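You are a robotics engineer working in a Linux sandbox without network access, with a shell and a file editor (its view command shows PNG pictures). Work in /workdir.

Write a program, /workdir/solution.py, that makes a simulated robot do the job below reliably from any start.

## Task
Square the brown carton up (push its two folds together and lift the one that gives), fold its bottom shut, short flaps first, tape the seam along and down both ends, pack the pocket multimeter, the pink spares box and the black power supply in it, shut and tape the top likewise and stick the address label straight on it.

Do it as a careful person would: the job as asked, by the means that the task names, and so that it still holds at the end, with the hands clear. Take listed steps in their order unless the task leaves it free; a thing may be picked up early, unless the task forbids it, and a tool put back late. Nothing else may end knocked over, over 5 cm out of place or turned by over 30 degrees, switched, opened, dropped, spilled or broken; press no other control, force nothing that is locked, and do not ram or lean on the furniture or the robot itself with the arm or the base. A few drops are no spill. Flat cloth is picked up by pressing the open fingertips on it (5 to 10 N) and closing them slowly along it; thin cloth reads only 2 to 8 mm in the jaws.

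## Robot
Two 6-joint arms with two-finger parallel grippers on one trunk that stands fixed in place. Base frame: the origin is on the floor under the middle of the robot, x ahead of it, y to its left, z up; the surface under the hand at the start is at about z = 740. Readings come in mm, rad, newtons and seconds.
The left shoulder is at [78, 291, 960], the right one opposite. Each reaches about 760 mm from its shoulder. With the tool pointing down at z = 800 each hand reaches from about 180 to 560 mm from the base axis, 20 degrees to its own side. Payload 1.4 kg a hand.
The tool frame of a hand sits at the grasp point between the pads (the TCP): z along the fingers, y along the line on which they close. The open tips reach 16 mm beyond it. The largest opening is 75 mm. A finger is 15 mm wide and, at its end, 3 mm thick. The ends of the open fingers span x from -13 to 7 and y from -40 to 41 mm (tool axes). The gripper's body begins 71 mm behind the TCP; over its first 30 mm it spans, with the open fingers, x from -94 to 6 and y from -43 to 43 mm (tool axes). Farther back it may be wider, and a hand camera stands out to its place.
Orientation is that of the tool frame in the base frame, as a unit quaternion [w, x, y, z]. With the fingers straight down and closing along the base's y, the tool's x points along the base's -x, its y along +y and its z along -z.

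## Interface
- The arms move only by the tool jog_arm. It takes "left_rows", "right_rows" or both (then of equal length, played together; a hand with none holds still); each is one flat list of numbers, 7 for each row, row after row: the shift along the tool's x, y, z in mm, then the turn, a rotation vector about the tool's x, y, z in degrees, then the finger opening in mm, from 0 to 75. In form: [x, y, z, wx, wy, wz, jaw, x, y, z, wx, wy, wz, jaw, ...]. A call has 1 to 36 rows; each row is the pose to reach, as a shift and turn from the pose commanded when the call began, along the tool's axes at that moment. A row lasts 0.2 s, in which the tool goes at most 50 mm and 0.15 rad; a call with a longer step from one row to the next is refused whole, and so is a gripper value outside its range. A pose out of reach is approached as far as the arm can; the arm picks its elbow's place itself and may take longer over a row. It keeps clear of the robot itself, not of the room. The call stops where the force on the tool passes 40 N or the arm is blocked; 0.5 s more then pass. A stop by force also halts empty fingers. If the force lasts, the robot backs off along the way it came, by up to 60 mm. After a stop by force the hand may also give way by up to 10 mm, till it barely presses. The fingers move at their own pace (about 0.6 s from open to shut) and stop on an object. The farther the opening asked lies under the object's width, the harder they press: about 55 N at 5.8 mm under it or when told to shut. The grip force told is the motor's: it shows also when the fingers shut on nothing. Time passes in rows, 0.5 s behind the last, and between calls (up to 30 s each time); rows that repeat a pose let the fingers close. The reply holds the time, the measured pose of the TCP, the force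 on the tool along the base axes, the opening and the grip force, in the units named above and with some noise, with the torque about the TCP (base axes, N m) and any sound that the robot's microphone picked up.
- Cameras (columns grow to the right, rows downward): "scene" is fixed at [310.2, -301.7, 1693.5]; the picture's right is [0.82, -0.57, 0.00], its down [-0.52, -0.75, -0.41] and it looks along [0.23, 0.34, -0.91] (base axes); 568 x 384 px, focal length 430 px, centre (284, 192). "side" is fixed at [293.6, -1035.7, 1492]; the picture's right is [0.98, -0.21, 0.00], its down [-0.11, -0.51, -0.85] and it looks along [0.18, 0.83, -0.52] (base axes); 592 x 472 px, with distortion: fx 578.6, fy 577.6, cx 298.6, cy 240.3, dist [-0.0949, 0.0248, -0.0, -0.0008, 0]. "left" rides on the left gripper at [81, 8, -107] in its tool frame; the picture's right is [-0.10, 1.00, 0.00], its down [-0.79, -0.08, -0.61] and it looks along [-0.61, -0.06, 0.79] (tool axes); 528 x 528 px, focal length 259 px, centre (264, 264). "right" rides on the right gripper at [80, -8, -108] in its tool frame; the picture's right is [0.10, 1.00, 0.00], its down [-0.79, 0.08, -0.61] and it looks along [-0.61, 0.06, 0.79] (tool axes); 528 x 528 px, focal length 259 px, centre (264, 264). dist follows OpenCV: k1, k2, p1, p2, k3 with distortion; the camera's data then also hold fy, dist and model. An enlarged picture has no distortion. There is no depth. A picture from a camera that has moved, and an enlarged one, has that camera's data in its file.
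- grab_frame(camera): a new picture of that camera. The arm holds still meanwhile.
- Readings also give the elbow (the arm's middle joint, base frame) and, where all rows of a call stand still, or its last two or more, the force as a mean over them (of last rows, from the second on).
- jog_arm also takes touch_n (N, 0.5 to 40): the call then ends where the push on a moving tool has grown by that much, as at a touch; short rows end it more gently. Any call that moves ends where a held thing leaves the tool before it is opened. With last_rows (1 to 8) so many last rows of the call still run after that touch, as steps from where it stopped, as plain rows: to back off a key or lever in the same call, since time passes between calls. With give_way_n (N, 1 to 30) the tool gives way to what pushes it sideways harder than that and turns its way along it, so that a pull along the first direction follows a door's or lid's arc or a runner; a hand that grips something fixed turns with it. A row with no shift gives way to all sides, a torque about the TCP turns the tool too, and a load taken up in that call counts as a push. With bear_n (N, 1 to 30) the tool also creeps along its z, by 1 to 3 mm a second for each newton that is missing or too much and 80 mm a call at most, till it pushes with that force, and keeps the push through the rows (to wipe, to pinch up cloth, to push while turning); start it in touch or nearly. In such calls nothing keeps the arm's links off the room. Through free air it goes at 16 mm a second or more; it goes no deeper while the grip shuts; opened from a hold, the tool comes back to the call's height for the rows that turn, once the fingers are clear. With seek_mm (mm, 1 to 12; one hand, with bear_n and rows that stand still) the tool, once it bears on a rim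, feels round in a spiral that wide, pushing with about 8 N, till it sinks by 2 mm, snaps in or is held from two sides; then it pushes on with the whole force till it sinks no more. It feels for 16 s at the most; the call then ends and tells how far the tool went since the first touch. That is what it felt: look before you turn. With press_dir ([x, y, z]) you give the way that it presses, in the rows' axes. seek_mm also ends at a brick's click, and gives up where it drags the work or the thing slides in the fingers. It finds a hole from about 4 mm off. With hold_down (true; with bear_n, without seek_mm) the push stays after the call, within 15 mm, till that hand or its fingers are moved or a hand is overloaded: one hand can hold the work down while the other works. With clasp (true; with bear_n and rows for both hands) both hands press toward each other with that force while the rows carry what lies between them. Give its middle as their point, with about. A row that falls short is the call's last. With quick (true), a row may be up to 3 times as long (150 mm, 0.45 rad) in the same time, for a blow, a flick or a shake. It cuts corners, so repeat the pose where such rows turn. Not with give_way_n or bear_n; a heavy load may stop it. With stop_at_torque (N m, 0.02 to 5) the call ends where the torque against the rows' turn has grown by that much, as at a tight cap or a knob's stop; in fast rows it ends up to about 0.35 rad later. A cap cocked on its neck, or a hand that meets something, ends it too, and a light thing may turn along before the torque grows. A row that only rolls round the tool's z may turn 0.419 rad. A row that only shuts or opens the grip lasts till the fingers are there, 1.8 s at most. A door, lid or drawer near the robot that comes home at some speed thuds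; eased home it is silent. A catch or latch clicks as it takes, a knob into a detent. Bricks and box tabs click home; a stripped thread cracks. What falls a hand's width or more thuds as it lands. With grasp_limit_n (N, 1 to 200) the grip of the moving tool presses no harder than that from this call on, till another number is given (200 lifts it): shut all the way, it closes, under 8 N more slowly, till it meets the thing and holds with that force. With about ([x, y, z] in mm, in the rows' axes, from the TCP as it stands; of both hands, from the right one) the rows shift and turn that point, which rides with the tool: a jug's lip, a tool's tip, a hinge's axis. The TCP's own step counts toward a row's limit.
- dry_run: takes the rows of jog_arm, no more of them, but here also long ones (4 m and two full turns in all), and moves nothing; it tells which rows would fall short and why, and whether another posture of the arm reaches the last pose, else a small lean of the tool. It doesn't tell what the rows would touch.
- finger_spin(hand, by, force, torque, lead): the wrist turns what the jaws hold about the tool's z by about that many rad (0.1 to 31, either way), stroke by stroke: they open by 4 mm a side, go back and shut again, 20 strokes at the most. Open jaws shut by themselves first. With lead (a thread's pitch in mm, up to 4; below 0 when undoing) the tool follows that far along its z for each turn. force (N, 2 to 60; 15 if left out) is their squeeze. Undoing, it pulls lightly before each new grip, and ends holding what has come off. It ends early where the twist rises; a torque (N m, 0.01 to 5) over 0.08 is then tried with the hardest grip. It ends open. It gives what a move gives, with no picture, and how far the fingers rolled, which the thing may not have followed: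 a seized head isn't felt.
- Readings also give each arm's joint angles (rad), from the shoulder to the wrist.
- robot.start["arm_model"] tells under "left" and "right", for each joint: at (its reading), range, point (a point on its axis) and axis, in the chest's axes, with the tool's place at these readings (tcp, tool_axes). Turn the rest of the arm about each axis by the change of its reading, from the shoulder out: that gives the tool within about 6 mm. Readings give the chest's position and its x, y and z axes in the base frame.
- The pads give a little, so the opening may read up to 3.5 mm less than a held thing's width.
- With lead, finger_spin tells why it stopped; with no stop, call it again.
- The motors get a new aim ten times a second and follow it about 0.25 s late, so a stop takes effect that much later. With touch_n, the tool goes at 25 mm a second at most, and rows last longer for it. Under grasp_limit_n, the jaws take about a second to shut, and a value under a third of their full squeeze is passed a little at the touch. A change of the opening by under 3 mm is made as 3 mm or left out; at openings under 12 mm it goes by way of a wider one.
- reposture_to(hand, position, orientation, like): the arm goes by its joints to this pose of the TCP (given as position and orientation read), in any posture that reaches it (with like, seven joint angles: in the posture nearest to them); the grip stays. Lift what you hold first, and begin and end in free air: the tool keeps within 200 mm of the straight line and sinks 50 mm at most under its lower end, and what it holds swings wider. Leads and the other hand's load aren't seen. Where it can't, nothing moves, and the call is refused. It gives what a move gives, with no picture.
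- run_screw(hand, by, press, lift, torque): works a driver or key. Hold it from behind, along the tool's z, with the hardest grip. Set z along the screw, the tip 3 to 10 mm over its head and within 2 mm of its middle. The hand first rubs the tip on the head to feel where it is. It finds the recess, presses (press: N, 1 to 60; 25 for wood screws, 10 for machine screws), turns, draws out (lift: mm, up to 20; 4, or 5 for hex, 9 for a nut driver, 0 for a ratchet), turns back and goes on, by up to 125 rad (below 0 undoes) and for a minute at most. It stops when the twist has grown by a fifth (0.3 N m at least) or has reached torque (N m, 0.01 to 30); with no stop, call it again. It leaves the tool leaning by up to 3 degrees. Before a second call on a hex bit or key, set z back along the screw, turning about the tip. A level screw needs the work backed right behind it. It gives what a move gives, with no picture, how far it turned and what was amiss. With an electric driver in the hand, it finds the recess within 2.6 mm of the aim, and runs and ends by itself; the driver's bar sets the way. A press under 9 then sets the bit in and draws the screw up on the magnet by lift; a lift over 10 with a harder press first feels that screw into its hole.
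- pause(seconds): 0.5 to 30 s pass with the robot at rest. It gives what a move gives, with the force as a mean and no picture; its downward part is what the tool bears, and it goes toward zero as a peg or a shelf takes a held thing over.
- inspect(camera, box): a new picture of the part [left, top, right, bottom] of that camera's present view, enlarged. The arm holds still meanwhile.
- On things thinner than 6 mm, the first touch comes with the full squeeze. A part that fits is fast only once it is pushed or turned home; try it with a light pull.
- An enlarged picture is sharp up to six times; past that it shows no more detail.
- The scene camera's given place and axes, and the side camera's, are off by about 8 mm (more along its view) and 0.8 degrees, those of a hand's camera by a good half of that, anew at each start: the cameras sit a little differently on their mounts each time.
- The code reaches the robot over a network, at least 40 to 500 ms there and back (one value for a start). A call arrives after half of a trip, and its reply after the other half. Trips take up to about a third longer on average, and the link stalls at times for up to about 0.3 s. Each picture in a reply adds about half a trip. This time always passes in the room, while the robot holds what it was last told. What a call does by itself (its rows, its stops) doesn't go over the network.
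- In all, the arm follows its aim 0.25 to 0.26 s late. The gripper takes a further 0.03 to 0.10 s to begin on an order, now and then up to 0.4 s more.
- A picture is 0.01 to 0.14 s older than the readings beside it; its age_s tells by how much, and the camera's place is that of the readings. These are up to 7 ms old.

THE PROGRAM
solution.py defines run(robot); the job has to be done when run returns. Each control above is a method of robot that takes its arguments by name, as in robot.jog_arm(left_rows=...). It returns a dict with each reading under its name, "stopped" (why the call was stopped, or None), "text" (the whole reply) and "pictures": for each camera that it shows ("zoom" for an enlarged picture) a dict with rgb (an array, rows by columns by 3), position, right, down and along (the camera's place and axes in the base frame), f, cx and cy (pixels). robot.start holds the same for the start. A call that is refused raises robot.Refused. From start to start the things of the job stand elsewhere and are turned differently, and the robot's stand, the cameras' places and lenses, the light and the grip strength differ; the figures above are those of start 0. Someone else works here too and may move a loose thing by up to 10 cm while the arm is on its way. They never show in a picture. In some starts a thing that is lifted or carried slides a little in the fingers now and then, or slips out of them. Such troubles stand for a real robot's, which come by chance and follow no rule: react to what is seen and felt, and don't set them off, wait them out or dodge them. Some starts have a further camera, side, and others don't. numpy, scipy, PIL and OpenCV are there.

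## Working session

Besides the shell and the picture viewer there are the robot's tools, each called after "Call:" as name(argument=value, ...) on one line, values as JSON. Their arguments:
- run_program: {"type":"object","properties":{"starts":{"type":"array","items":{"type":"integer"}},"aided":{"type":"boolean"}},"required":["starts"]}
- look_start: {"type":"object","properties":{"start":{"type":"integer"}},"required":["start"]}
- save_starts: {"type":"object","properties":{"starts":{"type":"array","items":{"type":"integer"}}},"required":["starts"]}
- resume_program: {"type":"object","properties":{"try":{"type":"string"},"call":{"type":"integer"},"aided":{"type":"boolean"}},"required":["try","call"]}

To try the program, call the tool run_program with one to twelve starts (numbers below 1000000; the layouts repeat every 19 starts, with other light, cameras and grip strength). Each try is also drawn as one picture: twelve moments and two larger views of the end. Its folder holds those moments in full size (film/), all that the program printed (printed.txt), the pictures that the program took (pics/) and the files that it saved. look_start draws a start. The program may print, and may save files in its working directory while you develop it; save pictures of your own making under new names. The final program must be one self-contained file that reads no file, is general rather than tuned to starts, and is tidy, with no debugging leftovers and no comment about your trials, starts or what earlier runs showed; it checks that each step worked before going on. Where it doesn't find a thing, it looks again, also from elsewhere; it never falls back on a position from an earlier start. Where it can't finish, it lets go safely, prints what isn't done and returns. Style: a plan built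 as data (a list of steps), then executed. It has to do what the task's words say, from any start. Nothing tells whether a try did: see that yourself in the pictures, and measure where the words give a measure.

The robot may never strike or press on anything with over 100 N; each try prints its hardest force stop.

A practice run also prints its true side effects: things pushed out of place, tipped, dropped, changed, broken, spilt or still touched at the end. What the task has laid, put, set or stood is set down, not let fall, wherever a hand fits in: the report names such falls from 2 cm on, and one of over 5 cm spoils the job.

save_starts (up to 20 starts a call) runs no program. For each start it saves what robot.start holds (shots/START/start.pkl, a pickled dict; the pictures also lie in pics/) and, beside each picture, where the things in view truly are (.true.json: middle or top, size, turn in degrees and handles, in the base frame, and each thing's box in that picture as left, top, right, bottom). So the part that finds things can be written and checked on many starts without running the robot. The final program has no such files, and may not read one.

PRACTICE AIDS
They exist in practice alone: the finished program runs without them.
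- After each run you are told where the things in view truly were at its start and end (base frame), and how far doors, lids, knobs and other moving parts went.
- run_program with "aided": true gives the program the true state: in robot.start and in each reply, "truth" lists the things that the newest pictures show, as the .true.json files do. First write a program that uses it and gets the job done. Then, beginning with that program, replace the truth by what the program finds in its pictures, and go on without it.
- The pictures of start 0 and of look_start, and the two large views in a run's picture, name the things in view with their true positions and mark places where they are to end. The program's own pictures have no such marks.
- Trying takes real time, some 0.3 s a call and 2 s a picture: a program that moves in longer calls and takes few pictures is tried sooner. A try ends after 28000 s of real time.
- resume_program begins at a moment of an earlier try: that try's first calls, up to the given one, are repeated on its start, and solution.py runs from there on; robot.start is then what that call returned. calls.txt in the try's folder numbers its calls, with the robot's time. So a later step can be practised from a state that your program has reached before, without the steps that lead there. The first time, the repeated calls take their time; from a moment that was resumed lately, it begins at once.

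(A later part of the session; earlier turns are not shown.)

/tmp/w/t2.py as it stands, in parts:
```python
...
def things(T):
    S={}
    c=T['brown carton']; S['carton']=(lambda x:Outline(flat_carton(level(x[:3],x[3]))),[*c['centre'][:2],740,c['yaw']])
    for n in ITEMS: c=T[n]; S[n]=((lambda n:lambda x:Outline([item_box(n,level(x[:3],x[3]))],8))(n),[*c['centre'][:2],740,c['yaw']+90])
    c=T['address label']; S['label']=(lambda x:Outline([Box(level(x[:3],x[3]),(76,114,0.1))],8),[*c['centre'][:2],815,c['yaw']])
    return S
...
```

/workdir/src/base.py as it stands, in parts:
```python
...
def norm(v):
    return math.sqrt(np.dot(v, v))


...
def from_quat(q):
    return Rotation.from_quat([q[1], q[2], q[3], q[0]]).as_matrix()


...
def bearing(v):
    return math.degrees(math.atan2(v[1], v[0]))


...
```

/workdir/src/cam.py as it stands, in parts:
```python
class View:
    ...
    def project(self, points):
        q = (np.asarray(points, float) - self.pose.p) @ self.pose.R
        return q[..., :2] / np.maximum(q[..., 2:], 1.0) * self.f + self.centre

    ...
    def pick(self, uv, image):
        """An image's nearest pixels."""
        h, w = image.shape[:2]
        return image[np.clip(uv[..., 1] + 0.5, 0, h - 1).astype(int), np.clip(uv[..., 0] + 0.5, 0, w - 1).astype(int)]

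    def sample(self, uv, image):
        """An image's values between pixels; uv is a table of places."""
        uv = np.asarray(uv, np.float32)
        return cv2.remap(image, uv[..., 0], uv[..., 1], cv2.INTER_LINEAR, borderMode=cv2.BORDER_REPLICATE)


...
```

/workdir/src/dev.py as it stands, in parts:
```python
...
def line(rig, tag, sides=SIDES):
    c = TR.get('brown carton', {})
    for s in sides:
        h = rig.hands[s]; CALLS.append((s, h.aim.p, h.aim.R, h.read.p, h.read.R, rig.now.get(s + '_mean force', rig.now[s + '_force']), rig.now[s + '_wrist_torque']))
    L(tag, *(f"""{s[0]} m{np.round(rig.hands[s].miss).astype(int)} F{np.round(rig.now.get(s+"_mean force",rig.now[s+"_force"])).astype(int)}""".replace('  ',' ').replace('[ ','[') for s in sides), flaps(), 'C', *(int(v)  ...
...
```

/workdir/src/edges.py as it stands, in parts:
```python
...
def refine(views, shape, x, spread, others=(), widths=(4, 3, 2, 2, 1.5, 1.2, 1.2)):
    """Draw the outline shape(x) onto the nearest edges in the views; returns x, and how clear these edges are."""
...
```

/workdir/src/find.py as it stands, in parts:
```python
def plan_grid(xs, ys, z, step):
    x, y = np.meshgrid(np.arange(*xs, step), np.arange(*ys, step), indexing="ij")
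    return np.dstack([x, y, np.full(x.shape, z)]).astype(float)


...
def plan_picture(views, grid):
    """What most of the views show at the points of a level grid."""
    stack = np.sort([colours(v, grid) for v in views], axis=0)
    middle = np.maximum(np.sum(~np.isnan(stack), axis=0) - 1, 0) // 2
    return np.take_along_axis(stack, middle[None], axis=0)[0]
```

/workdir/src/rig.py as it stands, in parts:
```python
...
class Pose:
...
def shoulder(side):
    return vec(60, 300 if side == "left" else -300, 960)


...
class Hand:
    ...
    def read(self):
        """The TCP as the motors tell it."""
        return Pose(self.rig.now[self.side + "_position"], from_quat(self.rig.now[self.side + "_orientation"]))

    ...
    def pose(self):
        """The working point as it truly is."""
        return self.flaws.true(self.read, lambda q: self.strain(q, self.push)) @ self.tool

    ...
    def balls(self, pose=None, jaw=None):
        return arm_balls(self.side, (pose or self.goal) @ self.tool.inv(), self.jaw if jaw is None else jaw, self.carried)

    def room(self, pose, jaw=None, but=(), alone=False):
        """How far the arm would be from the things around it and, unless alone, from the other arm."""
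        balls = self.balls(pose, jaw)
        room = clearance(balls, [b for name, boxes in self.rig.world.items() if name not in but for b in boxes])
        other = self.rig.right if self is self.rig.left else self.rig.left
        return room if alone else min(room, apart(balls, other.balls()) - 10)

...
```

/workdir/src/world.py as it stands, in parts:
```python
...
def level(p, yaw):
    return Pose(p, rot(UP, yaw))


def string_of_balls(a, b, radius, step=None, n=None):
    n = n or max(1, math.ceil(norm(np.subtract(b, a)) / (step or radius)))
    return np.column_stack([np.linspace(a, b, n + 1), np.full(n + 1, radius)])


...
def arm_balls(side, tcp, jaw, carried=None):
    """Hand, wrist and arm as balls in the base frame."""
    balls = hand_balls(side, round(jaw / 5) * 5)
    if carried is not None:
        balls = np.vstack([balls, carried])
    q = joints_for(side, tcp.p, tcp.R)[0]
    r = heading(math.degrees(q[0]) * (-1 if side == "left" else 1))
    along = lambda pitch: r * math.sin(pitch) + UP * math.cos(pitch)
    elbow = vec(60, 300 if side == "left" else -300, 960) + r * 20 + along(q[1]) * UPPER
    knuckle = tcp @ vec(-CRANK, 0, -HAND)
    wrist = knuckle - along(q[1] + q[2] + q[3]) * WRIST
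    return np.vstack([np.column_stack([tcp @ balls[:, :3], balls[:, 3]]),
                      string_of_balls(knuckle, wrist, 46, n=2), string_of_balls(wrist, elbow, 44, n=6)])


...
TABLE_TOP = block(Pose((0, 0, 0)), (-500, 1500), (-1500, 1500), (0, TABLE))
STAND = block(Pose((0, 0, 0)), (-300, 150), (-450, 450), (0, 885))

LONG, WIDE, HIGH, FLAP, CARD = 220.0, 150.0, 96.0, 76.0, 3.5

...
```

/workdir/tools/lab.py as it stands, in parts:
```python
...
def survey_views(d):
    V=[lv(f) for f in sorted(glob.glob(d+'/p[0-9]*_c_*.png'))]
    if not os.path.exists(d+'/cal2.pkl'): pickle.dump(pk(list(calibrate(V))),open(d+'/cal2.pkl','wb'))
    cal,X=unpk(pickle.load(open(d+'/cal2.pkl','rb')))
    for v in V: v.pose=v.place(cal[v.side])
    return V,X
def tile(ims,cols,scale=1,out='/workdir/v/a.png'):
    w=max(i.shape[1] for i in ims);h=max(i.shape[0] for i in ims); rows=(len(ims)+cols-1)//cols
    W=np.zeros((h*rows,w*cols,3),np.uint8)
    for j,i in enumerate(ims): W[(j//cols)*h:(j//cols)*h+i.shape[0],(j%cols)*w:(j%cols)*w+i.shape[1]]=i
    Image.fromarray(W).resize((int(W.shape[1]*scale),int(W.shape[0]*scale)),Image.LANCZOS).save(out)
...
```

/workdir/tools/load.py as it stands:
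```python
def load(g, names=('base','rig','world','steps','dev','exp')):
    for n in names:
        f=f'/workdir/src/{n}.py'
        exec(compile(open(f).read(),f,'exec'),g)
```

Call:
run_program(starts=[1,5,11,14,18], aided=true)

```text
start 1: the program crashed; ended at 133 s after 58 calls; force stops 0; side effects: none; picture: runs/046_start1/film.png
truly, at the start (base frame, mm): brown carton middle [321.0, -202.0, 742.0], turned -101.0 degrees; pocket multimeter middle [311.0, 192.0, 754.0], turned -145.0 degrees; brown carton inside top [280.0, -194.0, 818.0], turned -101.0 degrees; pink spares box middle [278.0, 38.0, 754.0], turned -130.0 degrees; black power supply middle [399.0, -10.0, 755.0], turned 79.0 degrees; address label middle [542.0, 63.0, 815.0], turned -115.0 degrees; brown carton left wall middle [328.0, -167.0, 748.0], turned to 2.0 degrees (shut 90.0, open 0.0); brown carton left bottom flap middle [247.0, -152.0, 748.0], turned to 0.0 degrees (shut 90.0, open 0.0); brown carton front bottom flap middle [237.0, -185.0, 742.0], turned to 0.0 degrees (shut 90.0, open 0.0); brown carton left top flap middle [409.0, -183.0, 748.0], turned to 0.0 degrees (shut 90.0, open 0.0); brown carton front top flap middle [406.0, -218.0, 742.0], turned to 0.0 degrees (shut 90.0, open 0.0); brown carton back wall middle [293.0, -349.0, 751.0], turned to 178.0 degrees (shut 90.0, open 0.0); brown carton back bottom flap middle [208.0, -333.0, 751.0], turned to 0.0 degrees (shut 90.0, open 0.0); label feeder middle [566.0, 52.0, 777.0], turned -115.0 degrees; brown carton back top flap middle [378.0, -365.0, 751.0], turned to 0.0 degrees (shut 90.0, open 0.0); brown carton right wall middle [286.0, -384.0, 744.0], turned to 2.0 degrees (shut 90.0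, open 0.0)
truly, at the end (base frame, mm): brown carton middle [321.0, -202.0, 742.0], turned -101.0 degrees; pocket multimeter middle [311.0, 192.0, 754.0], turned -145.0 degrees; brown carton inside top [280.0, -194.0, 818.0], turned -101.0 degrees; pink spares box middle [278.0, 38.0, 754.0], turned -130.0 degrees; black power supply middle [399.0, -10.0, 755.0], turned 79.0 degrees; address label middle [542.0, 63.0, 815.0], turned -115.0 degrees; brown carton front bottom flap middle [237.0, -185.0, 742.0], turned to 0.0 degrees (shut 90.0, open 0.0); brown carton left bottom flap middle [247.0, -152.0, 748.0], turned to 0.0 degrees (shut 90.0, open 0.0); brown carton back bottom flap middle [208.0, -333.0, 751.0], turned to 0.0 degrees (shut 90.0, open 0.0); brown carton left wall middle [328.0, -167.0, 748.0], turned to 2.0 degrees (shut 90.0, open 0.0); brown carton back wall middle [293.0, -349.0, 751.0], turned to 178.0 degrees (shut 90.0, open 0.0); brown carton right bottom flap middle [206.0, -368.0, 744.0], turned to -0.0 degrees (shut 90.0, open 0.0); brown carton right wall middle [286.0, -384.0, 744.0], turned to 2.0 degrees (shut 90.0, open 0.0); brown carton left top flap middle [409.0, -183.0, 748.0], turned to 0.0 degrees (shut 90.0, open 0.0); brown carton front top flap middle [406.0, -218.0, 742.0], turned to 0.0 degrees (shut 90.0, open 0.0); brown carton back top flap middle [378.0, -365.0, 751.0], turned to 0.0 degrees (shut 90.0, open 0.0)
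truly, parts that move: brown carton left wall turns from 90 (shut) to 0 (open) degrees: 2 at the start, 2 to 2 on the way, 2 at the end; brown carton left bottom flap turns from 90 (shut) to 0 (open) degrees: 0 at the start, 0 to 0 on the way, 0 at the end; brown carton front bottom flap turns from 90 (shut) to 0 (open) degrees: 0 at the start, 0 to 0 on the way, 0 at the end; brown carton left top flap turns from 90 (shut) to 0 (open) degrees: 0 at the start, 0 to 0 on the way, 0 at the end; brown carton front top flap turns from 90 (shut) to 0 (open) degrees: 0 at the start, 0 to 0 on the way, 0 at the end; brown carton back wall turns from 90 (shut) to 0 (open) degrees: 178 at the start, 178 to 178 on the way, 178 at the end; brown carton back bottom flap turns from 90 (shut) to 0 (open) degrees: 0 at the start, 0 to 0 on the way, 0 at the end; brown carton back top flap turns from 90 (shut) to 0 (open) degrees: 0 at the start, 0 to 0 on the way, 0 at the end
Traceback (most recent call last):
  File "solution.py", line 10, in run
    rig.travel(side,g,75,rest=2); snap(rig,'c',side)
    ~~~~~~~~~~^^^^^^^^^^^^^^^^^^
  File "/workdir/src/rig.py", line 294, in travel
    raise Trouble(f"the {side} hand was stopped on its way: {why}")
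<run_path>.Trouble: the right hand was stopped on its way: out of reach

start 5: the program crashed; ended at 130 s after 58 calls; force stops 0; side effects: none; picture: runs/046_start5/film.png
truly, at the start (base frame, mm): brown carton middle [412.0, -267.0, 742.0], turned -102.0 degrees; pocket multimeter middle [314.0, 98.0, 754.0], turned -68.0 degrees; brown carton inside top [371.0, -258.0, 818.0], turned -102.0 degrees; pink spares box middle [327.0, -11.0, 754.0], turned 8.0 degrees; black power supply middle [549.0, -103.0, 755.0], turned 123.0 degrees; address label middle [488.0, 32.0, 815.0], turned -64.0 degrees; brown carton left bottom flap middle [339.0, -215.0, 748.0], turned to 0.0 degrees (shut 90.0, open 0.0); brown carton front bottom flap middle [328.0, -248.0, 742.0], turned to 0.0 degrees (shut 90.0, open 0.0); brown carton left wall middle [420.0, -232.0, 748.0], turned to 2.0 degrees (shut 90.0, open 0.0); brown carton back bottom flap middle [296.0, -395.0, 751.0], turned to 0.0 degrees (shut 90.0, open 0.0); brown carton back wall middle [380.0, -413.0, 751.0], turned to 178.0 degrees (shut 90.0, open 0.0); brown carton right bottom flap middle [292.0, -430.0, 744.0], turned to -0.0 degrees (shut 90.0, open 0.0); brown carton left top flap middle [501.0, -250.0, 748.0], turned to 0.0 degrees (shut 90.0, open 0.0); brown carton front top flap middle [497.0, -285.0, 742.0], turned to 0.0 degrees (shut 90.0, open 0.0); label feeder middle [511.0, 43.0, 777.0], turned -64.0 degrees; brown carton right wall middle [373.0, -448.0, 744.0], turned to 2.0 degrees (shut 90.0, open 0.0)
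truly, at the end (base frame, mm): brown carton middle [412.0, -267.0, 742.0], turned -102.0 degrees; pocket multimeter middle [314.0, 98.0, 754.0], turned -68.0 degrees; brown carton inside top [371.0, -258.0, 818.0], turned -102.0 degrees; pink spares box middle [327.0, -11.0, 754.0], turned 8.0 degrees; black power supply middle [549.0, -103.0, 755.0], turned 123.0 degrees; address label middle [488.0, 32.0, 815.0], turned -64.0 degrees; brown carton left bottom flap middle [339.0, -215.0, 748.0], turned to 0.0 degrees (shut 90.0, open 0.0); brown carton front bottom flap middle [328.0, -248.0, 742.0], turned to 0.0 degrees (shut 90.0, open 0.0); brown carton back bottom flap middle [296.0, -395.0, 751.0], turned to 0.0 degrees (shut 90.0, open 0.0); brown carton left wall middle [420.0, -232.0, 748.0], turned to 2.0 degrees (shut 90.0, open 0.0); brown carton right bottom flap middle [292.0, -430.0, 744.0], turned to -0.0 degrees (shut 90.0, open 0.0); brown carton back wall middle [380.0, -413.0, 751.0], turned to 178.0 degrees (shut 90.0, open 0.0); brown carton right wall middle [373.0, -448.0, 744.0], turned to 2.0 degrees (shut 90.0, open 0.0); brown carton left top flap middle [501.0, -250.0, 748.0], turned to 0.0 degrees (shut 90.0, open 0.0); brown carton front top flap middle [497.0, -285.0, 742.0], turned to 0.0 degrees (shut 90.0, open 0.0); brown carton back top flap middle [465.0, -432.0, 751.0], turned to 0.0 degrees (shut 90.0, open 0.0)
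truly, parts that move: brown carton left bottom flap turns from 90 (shut) to 0 (open) degrees: 0 at the start, 0 to 0 on the way, 0 at the end; brown carton front bottom flap turns from 90 (shut) to 0 (open) degrees: 0 at the start, 0 to 0 on the way, 0 at the end; brown carton left wall turns from 90 (shut) to 0 (open) degrees: 2 at the start, 2 to 2 on the way, 2 at the end; brown carton back bottom flap turns from 90 (shut) to 0 (open) degrees: 0 at the start, 0 to 0 on the way, 0 at the end; brown carton back wall turns from 90 (shut) to 0 (open) degrees: 178 at the start, 178 to 178 on the way, 178 at the end; brown carton right bottom flap turns from 90 (shut) to 0 (open) degrees: -0 at the start, -0 to -0 on the way, -0 at the end; brown carton left top flap turns from 90 (shut) to 0 (open) degrees: 0 at the start, 0 to 0 on the way, 0 at the end; brown carton front top flap turns from 90 (shut) to 0 (open) degrees: 0 at the start, 0 to 0 on the way, 0 at the end
Traceback (most recent call last):
  File "solution.py", line 10, in run
    rig.travel(side,g,75,rest=2); snap(rig,'c',side)
    ~~~~~~~~~~^^^^^^^^^^^^^^^^^^
  File "/workdir/src/rig.py", line 294, in travel
    raise Trouble(f"the {side} hand was stopped on its way: {why}")
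<run_path>.Trouble: the right hand was stopped on its way: out of reach

start 11: the program crashed; ended at 131 s after 58 calls; force stops 0; side effects: none; picture: runs/046_start11/film.png
truly, at the start (base frame, mm): brown carton middle [275.0, -179.0, 742.0], turned -56.0 degrees; pocket multimeter middle [227.0, 108.0, 754.0], turned -95.0 degrees; brown carton inside top [240.0, -203.0, 818.0], turned -56.0 degrees; pink spares box middle [227.0, 11.0, 754.0], turned -176.0 degrees; black power supply middle [521.0, 86.0, 755.0], turned -67.0 degrees; address label middle [339.0, 60.0, 815.0], turned -84.0 degrees; label feeder middle [365.0, 63.0, 777.0], turned -84.0 degrees; brown carton back wall middle [359.0, -304.0, 751.0], turned to 178.0 degrees (shut 90.0, open 0.0); brown carton left wall middle [255.0, -150.0, 748.0], turned to 2.0 degrees (shut 90.0, open 0.0); brown carton back top flap middle [430.0, -255.0, 751.0], turned to 0.0 degrees (shut 90.0, open 0.0); brown carton front top flap middle [346.0, -131.0, 742.0], turned to 0.0 degrees (shut 90.0, open 0.0); brown carton left top flap middle [323.0, -104.0, 748.0], turned to 0.0 degrees (shut 90.0, open 0.0); brown carton back bottom flap middle [288.0, -352.0, 751.0], turned to 0.0 degrees (shut 90.0, open 0.0); brown carton front bottom flap middle [203.0, -228.0, 742.0], turned to 0.0 degrees (shut 90.0, open 0.0); brown carton left bottom flap middle [187.0, -197.0, 748.0], turned to 0.0 degrees (shut 90.0, open 0.0); carton leaflet middle [703.0, -235.0, 873.0], turned -84.0 degrees
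truly, at the end (base frame, mm): pocket multimeter middle [227.0, 108.0, 754.0], turned -95.0 degrees; brown carton inside top [240.0, -203.0, 818.0], turned -56.0 degrees; pink spares box middle [227.0, 11.0, 754.0], turned -176.0 degrees; black power supply middle [521.0, 86.0, 755.0], turned -67.0 degrees; address label middle [339.0, 60.0, 815.0], turned -84.0 degrees; brown carton left bottom flap middle [187.0, -197.0, 748.0], turned to 0.0 degrees (shut 90.0, open 0.0); brown carton front bottom flap middle [203.0, -228.0, 742.0], turned to 0.0 degrees (shut 90.0, open 0.0); brown carton left wall middle [255.0, -150.0, 748.0], turned to 2.0 degrees (shut 90.0, open 0.0); brown carton left top flap middle [323.0, -104.0, 748.0], turned to 0.0 degrees (shut 90.0, open 0.0); brown carton back bottom flap middle [288.0, -352.0, 751.0], turned to 0.0 degrees (shut 90.0, open 0.0); brown carton front top flap middle [346.0, -131.0, 742.0], turned to 0.0 degrees (shut 90.0, open 0.0); brown carton back wall middle [359.0, -304.0, 751.0], turned to 178.0 degrees (shut 90.0, open 0.0); brown carton back top flap middle [430.0, -255.0, 751.0], turned to 0.0 degrees (shut 90.0, open 0.0); label feeder middle [365.0, 63.0, 777.0], turned -84.0 degrees
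truly, parts that move: brown carton back wall turns from 90 (shut) to 0 (open) degrees: 178 at the start, 178 to 178 on the way, 178 at the end; brown carton left wall turns from 90 (shut) to 0 (open) degrees: 2 at the start, 2 to 2 on the way, 2 at the end; brown carton back top flap turns from 90 (shut) to 0 (open) degrees: 0 at the start, 0 to 0 on the way, 0 at the end; brown carton front top flap turns from 90 (shut) to 0 (open) degrees: 0 at the start, 0 to 0 on the way, 0 at the end; brown carton left top flap turns from 90 (shut) to 0 (open) degrees: 0 at the start, 0 to 0 on the way, 0 at the end; brown carton back bottom flap turns from 90 (shut) to 0 (open) degrees: 0 at the start, 0 to 0 on the way, 0 at the end; brown carton front bottom flap turns from 90 (shut) to 0 (open) degrees: 0 at the start, 0 to 0 on the way, 0 at the end; brown carton left bottom flap turns from 90 (shut) to 0 (open) degrees: 0 at the start, 0 to 0 on the way, 0 at the end
Traceback (most recent call last):
  File "solution.py", line 10, in run
    rig.travel(side,g,75,rest=2); snap(rig,'c',side)
    ~~~~~~~~~~^^^^^^^^^^^^^^^^^^
  File "/workdir/src/rig.py", line 294, in travel
    raise Trouble(f"the {side} hand was stopped on its way: {why}")
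<run_path>.Trouble: the right hand was stopped on its way: out of reach

start 14: the program crashed; ended at 129 s after 58 calls; force stops 0; side effects: none; picture: runs/046_start14/film.png
truly, at the start (base frame, mm): pocket multimeter middle [423.0, 127.0, 754.0], turned -112.0 degrees; brown carton inside top [388.0, -236.0, 818.0], turned -85.0 degrees; pink spares box middle [405.0, 15.0, 754.0], turned -87.0 degrees; black power supply middle [630.0, -21.0, 755.0], turned 140.0 degrees; address label middle [544.0, 130.0, 815.0], turned -96.0 degrees; brown carton left bottom flap middle [345.0, -204.0, 748.0], turned to 0.0 degrees (shut 90.0, open 0.0); brown carton front bottom flap middle [344.0, -240.0, 742.0], turned to 0.0 degrees (shut 90.0, open 0.0); brown carton left wall middle [427.0, -197.0, 748.0], turned to 2.0 degrees (shut 90.0, open 0.0); brown carton back bottom flap middle [357.0, -389.0, 751.0], turned to 0.0 degrees (shut 90.0, open 0.0); brown carton back wall middle [443.0, -382.0, 751.0], turned to 178.0 degrees (shut 90.0, open 0.0); brown carton left top flap middle [509.0, -190.0, 748.0], turned to 0.0 degrees (shut 90.0, open 0.0); brown carton right bottom flap middle [364.0, -424.0, 744.0], turned to -0.0 degrees (shut 90.0, open 0.0); brown carton front top flap middle [516.0, -225.0, 742.0], turned to 0.0 degrees (shut 90.0, open 0.0); brown carton right wall middle [446.0, -417.0, 744.0], turned to 2.0 degrees (shut 90.0, open 0.0); brown carton back top flap middle [529.0, -374.0, 751.0], turned to 0.0 degrees (shut 90.0, open 0.0); brown carton right top flap middle [528.0, -409.0, 744.0], turned to -0.0 degrees (shut 90.0, open 0.0)
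truly, at the end (base frame, mm): brown carton middle [430.0, -232.0, 742.0], turned -85.0 degrees; pocket multimeter middle [423.0, 127.0, 754.0], turned -112.0 degrees; brown carton inside top [388.0, -236.0, 818.0], turned -85.0 degrees; pink spares box middle [405.0, 15.0, 754.0], turned -87.0 degrees; black power supply middle [630.0, -21.0, 755.0], turned 140.0 degrees; address label middle [544.0, 130.0, 815.0], turned -96.0 degrees; brown carton left bottom flap middle [345.0, -204.0, 748.0], turned to 0.0 degrees (shut 90.0, open 0.0); brown carton front bottom flap middle [344.0, -240.0, 742.0], turned to 0.0 degrees (shut 90.0, open 0.0); brown carton left wall middle [427.0, -197.0, 748.0], turned to 2.0 degrees (shut 90.0, open 0.0); brown carton back bottom flap middle [357.0, -389.0, 751.0], turned to 0.0 degrees (shut 90.0, open 0.0); brown carton right bottom flap middle [364.0, -424.0, 744.0], turned to -0.0 degrees (shut 90.0, open 0.0); brown carton back wall middle [443.0, -382.0, 751.0], turned to 178.0 degrees (shut 90.0, open 0.0); brown carton left top flap middle [509.0, -190.0, 748.0], turned to 0.0 degrees (shut 90.0, open 0.0); brown carton right wall middle [446.0, -417.0, 744.0], turned to 2.0 degrees (shut 90.0, open 0.0); brown carton front top flap middle [516.0, -225.0, 742.0], turned to 0.0 degrees (shut 90.0, open 0.0); brown carton back top flap middle [529.0, -374.0, 751.0], turned to 0.0 degrees (shut 90.0, open 0.0)
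truly, parts that move: brown carton left bottom flap turns from 90 (shut) to 0 (open) degrees: 0 at the start, 0 to 0 on the way, 0 at the end; brown carton front bottom flap turns from 90 (shut) to 0 (open) degrees: 0 at the start, 0 to 0 on the way, 0 at the end; brown carton left wall turns from 90 (shut) to 0 (open) degrees: 2 at the start, 2 to 2 on the way, 2 at the end; brown carton back bottom flap turns from 90 (shut) to 0 (open) degrees: 0 at the start, 0 to 0 on the way, 0 at the end; brown carton back wall turns from 90 (shut) to 0 (open) degrees: 178 at the start, 178 to 178 on the way, 178 at the end; brown carton left top flap turns from 90 (shut) to 0 (open) degrees: 0 at the start, 0 to 0 on the way, 0 at the end; brown carton right bottom flap turns from 90 (shut) to 0 (open) degrees: -0 at the start, -0 to -0 on the way, -0 at the end; brown carton front top flap turns from 90 (shut) to 0 (open) degrees: 0 at the start, 0 to 0 on the way, 0 at the end
Traceback (most recent call last):
  File "solution.py", line 10, in run
    rig.travel(side,g,75,rest=2); snap(rig,'c',side)
    ~~~~~~~~~~^^^^^^^^^^^^^^^^^^
  File "/workdir/src/rig.py", line 294, in travel
    raise Trouble(f"the {side} hand was stopped on its way: {why}")
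<run_path>.Trouble: the right hand was stopped on its way: out of reach

start 18: the program crashed; ended at 138 s after 58 calls; force stops 0; side effects: none; picture: runs/046_start18/film.png
truly, at the start (base frame, mm): brown carton middle [415.0, -174.0, 742.0], turned -73.0 degrees; pocket multimeter middle [399.0, 55.0, 754.0], turned -144.0 degrees; brown carton inside top [374.0, -186.0, 818.0], turned -73.0 degrees; pink spares box middle [338.0, 233.0, 754.0], turned 119.0 degrees; black power supply middle [553.0, -10.0, 755.0], turned -122.0 degrees; address label middle [527.0, 135.0, 815.0], turned -85.0 degrees; brown carton left bottom flap middle [326.0, -164.0, 748.0], turned to 0.0 degrees (shut 90.0, open 0.0); brown carton left wall middle [405.0, -141.0, 748.0], turned to 2.0 degrees (shut 90.0, open 0.0); brown carton front bottom flap middle [332.0, -199.0, 742.0], turned to 0.0 degrees (shut 90.0, open 0.0); brown carton left top flap middle [484.0, -117.0, 748.0], turned to 0.0 degrees (shut 90.0, open 0.0); brown carton front top flap middle [498.0, -150.0, 742.0], turned to 0.0 degrees (shut 90.0, open 0.0); brown carton back bottom flap middle [375.0, -343.0, 751.0], turned to 0.0 degrees (shut 90.0, open 0.0); brown carton back wall middle [457.0, -318.0, 751.0], turned to 178.0 degrees (shut 90.0, open 0.0); brown carton right bottom flap middle [388.0, -375.0, 744.0], turned to -0.0 degrees (shut 90.0, open 0.0); brown carton right wall middle [467.0, -352.0, 744.0], turned to 2.0 degrees (shut 90.0, open 0.0); brown carton back top flap middle [540.0, -294.0, 751.0], turned to 0.0 degrees (shut 90.0, open 0.0)
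truly, at the end (base frame, mm): brown carton middle [415.0, -174.0, 742.0], turned -73.0 degrees; pocket multimeter middle [399.0, 55.0, 754.0], turned -144.0 degrees; brown carton inside top [374.0, -186.0, 818.0], turned -73.0 degrees; pink spares box middle [338.0, 233.0, 754.0], turned 119.0 degrees; black power supply middle [553.0, -10.0, 755.0], turned -122.0 degrees; address label middle [527.0, 135.0, 815.0], turned -85.0 degrees; brown carton left bottom flap middle [326.0, -164.0, 748.0], turned to 0.0 degrees (shut 90.0, open 0.0); brown carton front bottom flap middle [332.0, -199.0, 742.0], turned to 0.0 degrees (shut 90.0, open 0.0); brown carton back bottom flap middle [375.0, -343.0, 751.0], turned to 0.0 degrees (shut 90.0, open 0.0); brown carton left wall middle [405.0, -141.0, 748.0], turned to 2.0 degrees (shut 90.0, open 0.0); brown carton right bottom flap middle [388.0, -375.0, 744.0], turned to -0.0 degrees (shut 90.0, open 0.0); brown carton back wall middle [457.0, -318.0, 751.0], turned to 178.0 degrees (shut 90.0, open 0.0); brown carton right wall middle [467.0, -352.0, 744.0], turned to 2.0 degrees (shut 90.0, open 0.0); brown carton left top flap middle [484.0, -117.0, 748.0], turned to 0.0 degrees (shut 90.0, open 0.0); brown carton front top flap middle [498.0, -150.0, 742.0], turned to 0.0 degrees (shut 90.0, open 0.0); brown carton back top flap middle [540.0, -294.0, 751.0], turned to 0.0 degrees (shut 90.0, open 0.0)
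truly, parts that move: brown carton left bottom flap turns from 90 (shut) to 0 (open) degrees: 0 at the start, 0 to 0 on the way, 0 at the end; brown carton left wall turns from 90 (shut) to 0 (open) degrees: 2 at the start, 2 to 2 on the way, 2 at the end; brown carton front bottom flap turns from 90 (shut) to 0 (open) degrees: 0 at the start, 0 to 0 on the way, 0 at the end; brown carton left top flap turns from 90 (shut) to 0 (open) degrees: 0 at the start, 0 to 0 on the way, 0 at the end; brown carton front top flap turns from 90 (shut) to 0 (open) degrees: 0 at the start, 0 to 0 on the way, 0 at the end; brown carton back bottom flap turns from 90 (shut) to 0 (open) degrees: 0 at the start, 0 to 0 on the way, 0 at the end; brown carton back wall turns from 90 (shut) to 0 (open) degrees: 178 at the start, 178 to 178 on the way, 178 at the end; brown carton right bottom flap turns from 90 (shut) to 0 (open) degrees: -0 at the start, -0 to -0 on the way, -0 at the end
Traceback (most recent call last):
  File "solution.py", line 10, in run
    rig.travel(side,g,75,rest=2); snap(rig,'c',side)
    ~~~~~~~~~~^^^^^^^^^^^^^^^^^^
  File "/workdir/src/rig.py", line 294, in travel
    raise Trouble(f"the {side} hand was stopped on its way: {why}")
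<run_path>.Trouble: the right hand was stopped on its way: out of reach
```

```bash
cd /workdir && tail -n 3 runs/046*/log.txt | tr '\n' ' '
```

```text
==> runs/046_start1/log.txt <== left 14 0.19241118431091309 right 14 0.19125890731811523    !! call 58 None ["right hand out of reach, approached as far as the arm can: row 6 (row 6: the arm would meet the robot's body; short by 6.0 mm and 0.07 rad)"]  ==> runs/046_start11/log.txt <== left 14 0.18290209770202637 right 14 0.20650410652160645    !! call 58 None ["right hand out of reach, approached as far as the arm can: row 6 (row 6: the arm would meet the robot's body; short by 6.0 mm and 0.087 rad)"]  ==> runs/046_start14/log.txt <== left 14 0.22179412841796875 right 14 0.19705772399902344    !! call 58 None ["right hand out of reach, approached as far as the arm can: row 6 (row 6: the arm would meet the robot's body; short by 6.0 mm and 0.087 rad)"]  ==> runs/046_start18/log.txt <== left 14 0.1808304786682129 right 14 0.19376683235168457    !! call 58 None ["right hand out of reach, approached as far as the arm can: row 6 (row 6: the arm would meet the robot's body; short by 5.0 mm and 0.07 rad)"]  ==> runs/046_start5/log.txt <== left 14 0.1883084774017334 right 14 0.18498730659484863    !! call 58 None ["right hand out of reach, approached as far as the arm can: row 6 (row 6: the arm would meet the robot's body; short by 5.0 mm and 0.07 rad)"] 
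```

```bash
cd /workdir && cat > /tmp/w/t8.py <<'E'
exec(open('/workdir/tools/lab.py').read())
for f in sorted(glob.glob('/workdir/runs/046_start1/p*_c_*.pkl')):
    s='left' if 'left' in f else 'right'; n=pickle.load(open(f,'rb'))['now']; P=Pose(n[s+'_position'],from_quat(n[s+'_orientation']))
    B=arm_balls(s,P,75)[:-7]; print(s[0],P.p.round(),np.degrees(np.delete(n[s+'_joint angles'],2)).round(),'minx',(B[:,0]-B[:,3]).min().round(),'sh',np.min(np.linalg.norm(B[:,:3]-shoulder(s),axis=1)-B[:,3]).round())
E
python3 /tmp/w/t8.py; tail -2 runs/046_start1/calls.txt | cut -c1-400; cat > /tmp/w/t9.py <<'E'
exec(open('/workdir/tools/lab.py').read())
im=Image.open('/workdir/runs/046_start1/film.png'); print(im.size); im.crop((0,im.size[1]*55//100,im.size[0],im.size[1])).save('/workdir/v/a.png')
E
python3 /tmp/w/t9.py
```

```text
l [247. 187. 965.] [ 17. -23. 128.  65.  86.  87.] minx 173.0 sh 154.0
l [347. 137. 906.] [  2.  21. 119.  45.  41.  74.] minx 293.0 sh 254.0
l [436. 171. 910.] [ -4.  18. 131.  -2.  41.  93.] minx 294.0 sh 245.0
l [545. 178. 925.] [  4.  30.  89.  37.  75. 100.] minx 407.0 sh 381.0
l [509. 105. 998.] [10. 34. 67. 64. 62. 95.] minx 428.0 sh 406.0
l [439. 322. 904.] [ -9.  31.  82.  65.  67. -38.] minx 340.0 sh 300.0
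l [410. 206. 963.] [ 30.  21.  88.  67. 112. -46.] minx 332.0 sh 305.0
l [389.  58. 934.] [ 58.  41.  81.  63. 146. -25.] minx 242.0 sh 315.0
l [ 427. -102.  934.] [  64.   44.   83.   20.  140. -100.] minx 203.0 sh 399.0
l [ 349. -113.  999.] [ 67.  41.  53.  72. 112. -90.] minx 188.0 sh 429.0
l [ 318. -120.  924.] [ 56.  25.  92.  37.  99. 102.] minx 194.0 sh 372.0
l [488. -30. 907.] [ 29.  31. 102.   2.  76.  83.] minx 343.0 sh 344.0
l [304.  89. 902.] [ 47. -10. 139.  22.  87. -92.] minx 152.0 sh 204.0
l [235. 181. 986.] [ 65. -16. 125.  72. 115. -74.] minx 98.0 sh 153.0
r [ 278. -339.  982.] [-32. -22. 125.  71.  76. 102.] minx 158.0 sh 139.0
r [ 337. -154. 1005.] [ 12.  -5. 109.  63.  76.  89.] minx 258.0 sh 246.0
r [ 270. -309.  947.] [ 21. -12. 127.  65. 106. -62.] minx 202.0 sh 151.0
r [ 494. -394.  898.] [  7.  30. 107.  17. 136. -72.] minx 374.0 sh 327.0
r [ 510. -240.  910.] [-10.  35.  91.  34.  44.  41.] minx 379.0 sh 322.0
r [ 489. -362.  912.] [-27.  24. 112.  17.  49.  76.] minx 316.0 sh 311.0
r [ 316. -613.  918.] [-71.  32.  93.  54.  50.  64.] minx 146.0 sh 331.0
r [ 509. -570.  896.] [-46.  60.  49.  65.  50.  71.] minx 358.0 sh 449.0
r [ 521. -296.  960.] [-4. 36. 63. 64. 84. 23.] minx 389.0 sh 340.0
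r [519. -80. 897.] [ 34.  48.  60.  52. 116. -10.] minx 387.0 sh 370.0
r [387. 119. 891.] [ 69.  65.  44.  73. 137. -98.] minx 198.0 sh 445.0
r [371.  26. 902.] [ 64.  27. 108.  19. 127. -82.] minx 171.0 sh 325.0
r [ 202. -179.  963.] [ 79. -22. 136.  60. 131. -13.] minx 46.0 sh 109.0
57 130.9 s grab_frame
58 133.0 s jog_arm
(1280, 1000)
```

View /workdir/v/a.png

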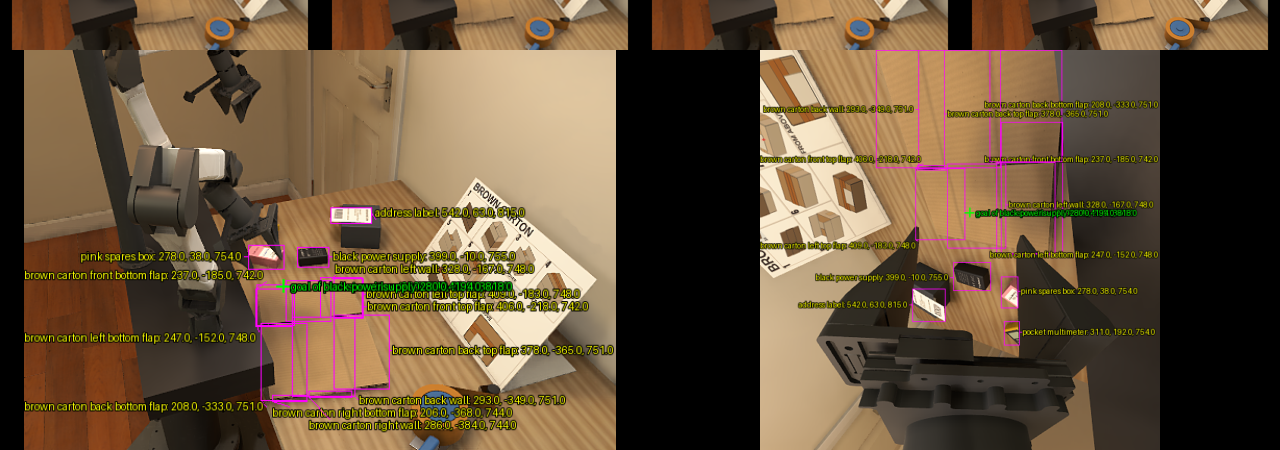

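```bash
cd /workdir && python3 - <<'E'
s=open('/workdir/src/rig.py').read()
s=s.replace('''        other = self.rig.right if self is self.rig.left else self.rig.left
''','''        room = min(room, np.min(balls[:-FOREARM_BALLS, 0] - balls[:-FOREARM_BALLS, 3]) - TRUNK_FRONT)
        other = self.rig.right if self is self.rig.left else self.rig.left
''')
open('/workdir/src/rig.py','w').write(s)
s=open('/workdir/src/world.py').read()
s=s.replace("string_of_balls(wrist, elbow, 44, n=6)","string_of_balls(wrist, elbow, 44, n=FOREARM_BALLS - 1)")
s=s.replace('''(-450, 450), (0, 885))
''','''(-450, 450), (0, 885))
TRUNK_FRONT, FOREARM_BALLS = 95.0, 7
''')
open('/workdir/src/world.py','w').write(s)
E
cat > /tmp/w/t10.py <<'E'
exec(open('/workdir/tools/lab.py').read())
ims=[]
for d in sorted(glob.glob('/workdir/runs/046*')):
    t=time.time(); V,X=survey_views(d); print(d,len(X),time.time()-t)
    p=plan_picture(V,plan_grid((120,900),(-760,400),TABLE+(25 if len(ims)%2 else 3),2.0))
    ims.append((np.clip(np.nan_to_num(p)*(190,140,90),0,255).astype(np.uint8))[::-1,::-1])
tile(ims,2)
E
python3 /tmp/w/t10.py
```

```text
/workdir/runs/046_start1 247 4.157451629638672
/workdir/runs/046_start11 144 3.3697800636291504
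/workdir/runs/046_start14 186 4.155745506286621
/workdir/runs/046_start18 234 4.182692289352417
/workdir/runs/046_start5 332 4.063540458679199
```

View /workdir/v/a.png

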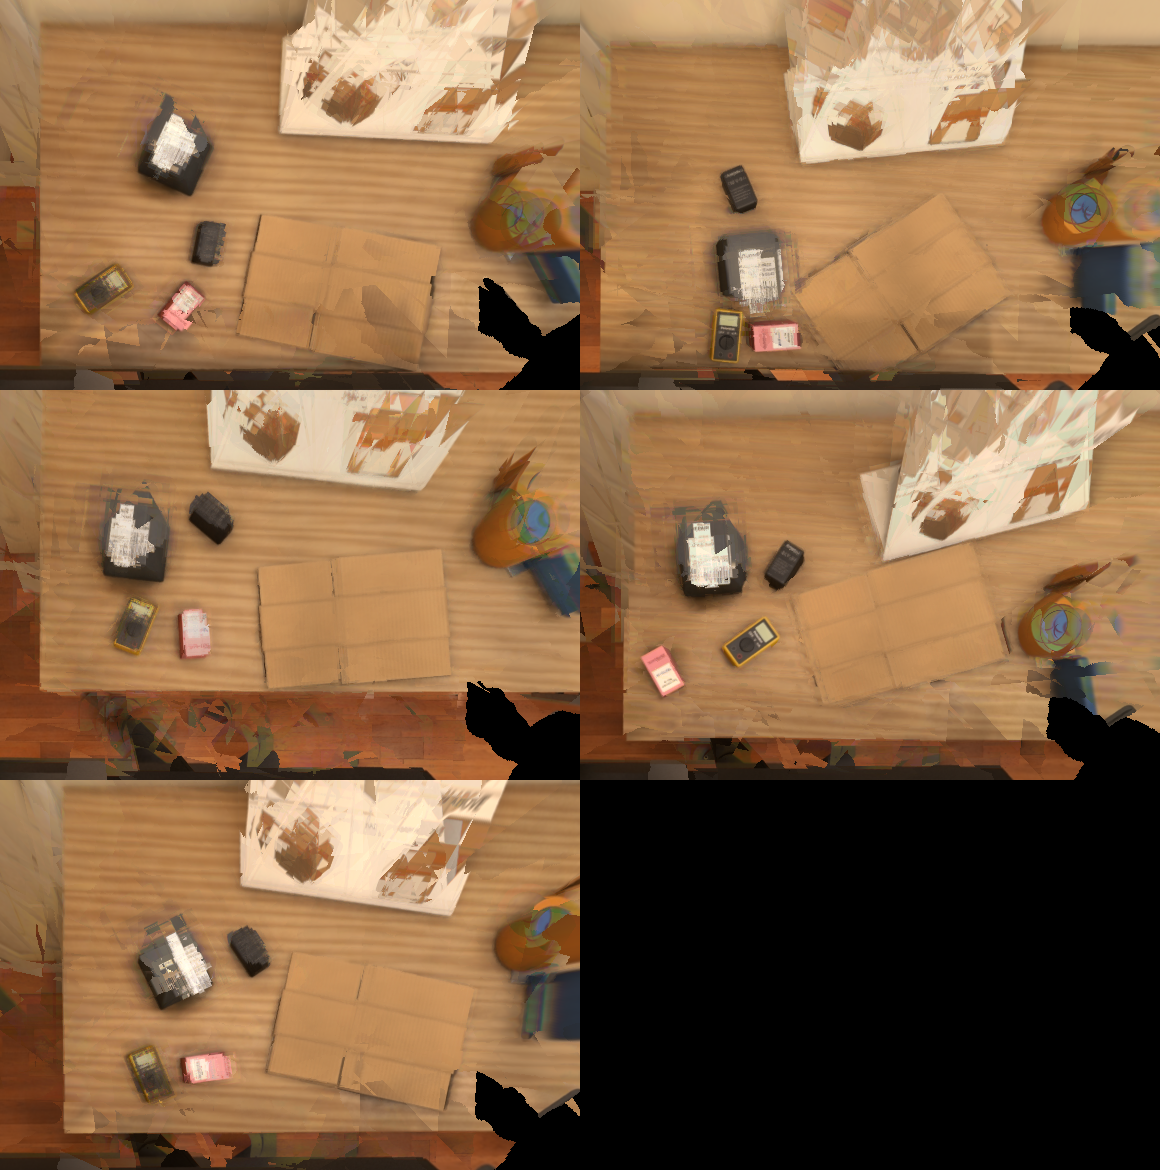

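```bash
cd /workdir && cat > /tmp/w/t11.py <<'E'
__name__='x'; exec(open('/tmp/w/t2.py').read())
for d in sorted(glob.glob('/workdir/runs/'+(sys.argv[1] if len(sys.argv)>1 else '046')+'*')):
    V,X=survey_views(d); T={}
    for v in V: T.update(v.truth)
    S=things(T); W=(9,9,7,6,5,4,3,2,2,1.5,1.2,1.2); shape,x0=S['carton']
    x,c=refine(V,shape,x0,(10,10,10,3),widths=W); G=level(x[:3],x[3])@level(x0[:3],x0[3]).inv(); print(d[-11:],len(X),'frame',x-x0,round(c,2))
    for n in ('carton','pink spares box','black power supply','label'):
        shape,x0=S[n]; x1=np.r_[G@vec(*x0[:3]),x0[3]+bearing(G.R[:,0])]
        print('    ',n[:6],*[f'{y-x1} {c:.2f}' for s in SIDES for y,c in [refine([v for v in V if v.side==s],shape,x1,(10,10,10,3))]])
E
python3 /tmp/w/t11.py
```

```text
/046_start1 247 frame [ 9.4 -0.8  2.4 -0.2] 0.5
     carton [ 0.2 -1.1 -0.8 -0.1] 0.57 [-0.2  0.4 -1.1  0.1] 0.48
     pink s [-0.9 -0.7 -1.8  0.4] 0.95 [-1.7  0.1 -1.9  0.9] 0.85
     black  [-1.1 -1.9 -3.9  0.9] 0.86 [-1.7  0.  -2.1 -0. ] 0.80
     label [-1.4 -0.5  0.1  0.6] 1.10 [-1.4 -0.9  0.1  0.5] 1.13
046_start11 144 frame [-2.3 -4.1  3.7 -0.2] 0.49
     carton [-0.1 -0.   0.  -0.3] 0.56 [-0.1  0.1 -1.4  0.2] 0.42
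     pink s [ 0.9  1.  -1.3  0.2] 0.87 [-0.4  1.4 -3.1 -0.5] 0.91
     black  [ 1.4  0.3 -1.9  0.5] 0.82 [ 1.4  0.3 -1.6  0.5] 0.77
     label [ 0.5  0.6 -0.3 -0.2] 1.04 [ 0.2  0.8 -1.4 -0.1] 1.16
046_start14 186 frame [ 0.7  0.2  0.1 -0.4] 0.49
     carton [ 0.9 -0.6 -0.5 -0.1] 0.49 [ 0.   0.2 -0.4  0. ] 0.50
     pink s [ 0.3 -0.4 -2.7  0.6] 0.91 [-0.   0.3 -1.2  0.5] 0.91
     black  [ 1.6 -1.8 -4.5  0.7] 0.83 [ 0.1 -0.3 -3.  -0.1] 0.80
     label [-0.8  0.1 -1.2 -0.4] 1.12 [-0.3 -0.1 -1.  -0.3] 1.16
046_start18 234 frame [-2.5 -0.2  1.7 -0.7] 0.5
     carton [ 0.4 -0.5 -0.6 -0. ] 0.53 [-0.1  0.1 -0.   0. ] 0.48
     pink s [-3.7 -0.1 -1.4  0.8] 0.85 [-2.3 -0.5 -0.2 -2.7] 0.33
     black  [ 0.1  1.7 -1.9  1.3] 0.84 [-0.4  2.4 -2.1  0.9] 0.77
     label [-3.5  0.8  0.3 -0.1] 1.13 [-3.3  1.   0.7  0. ] 1.09
/046_start5 332 frame [ 0.4  3.2  2.  -0.2] 0.49
     carton [ 0.9 -0.9 -0.5 -0. ] 0.51 [-0.2  0.1 -0.4  0.1] 0.48
     pink s [-3.6 -1.3 -1.6  0.5] 0.94 [-3.  -0.2 -2.6 -0.1] 0.78
     black  [-0.6 -1.1 -4.8  1. ] 0.82 [-1.1  1.2 -2.8  1. ] 0.72
     label [-3.8 -0.3 -0.5  0.3] 1.14 [-4.  -0.7 -0.1  0.1] 1.15
```

```bash
cd /workdir && cat > /tmp/w/t12.py <<'E'
__name__='x'; exec(open('/tmp/w/t2.py').read())
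np.set_printoptions(precision=2)
ims=[]
for d in sorted(glob.glob('/workdir/runs/04[56]*')):
    V,X=survey_views(d); T={}
    for v in V: T.update(v.truth)
    S=things(T); W=(9,9,7,6,5,4,3,2,2,1.5,1.2,1.2); shape,x0=S['carton']
    x,c=refine(V[::2],shape,x0,(10,10,10,3),widths=W); G=level(x[:3],x[3])@level(x0[:3],x0[3]).inv()
    for v in V: v.pose=G.inv()@v.pose
    pickle.dump([(v.pose.p,v.pose.R) for v in V],open(d+'/truecams.pkl','wb'))
    if '046' not in d or 'blue tape gun' not in T: continue
    g=T['blue tape gun']; gun=level(g['centre'],g['yaw'])@Pose((33,10,1))
    for v in sorted(V,key=lambda v:norm((v.pose.p-gun.p)[:2])+1000*(v.pick(v.project(gun.p),v.free)==0))[:1]:
        for z in (25,):
            gr=gun@plan_grid((-200,140),(-100,75),z,0.6); im=v.sample(v.project(gr),v.rgb).transpose(1,0,2)[::-1].copy()
            for k in range(-200,140,20): cv2.line(im,(int((k+200)/.6),0),(int((k+200)/.6),8+8*(k%100==0)),(0,255,0))
            for k in range(-100,75,20): cv2.line(im,(0,int((75-k)/.6)),(8+8*(k%100==0),int((75-k)/.6)),(0,255,0))
            print(gun.inv()@v.pose.p); ims.append(im)
tile(ims,2)
E
python3 /tmp/w/t12.py
```

```text
[-126.78  106.48  264.4 ]
[-202.99   22.5   272.55]
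[-67.49 113.01 247.54]
[-125.66  -20.13  278.91]
[-118.85   86.78  249.68]
```

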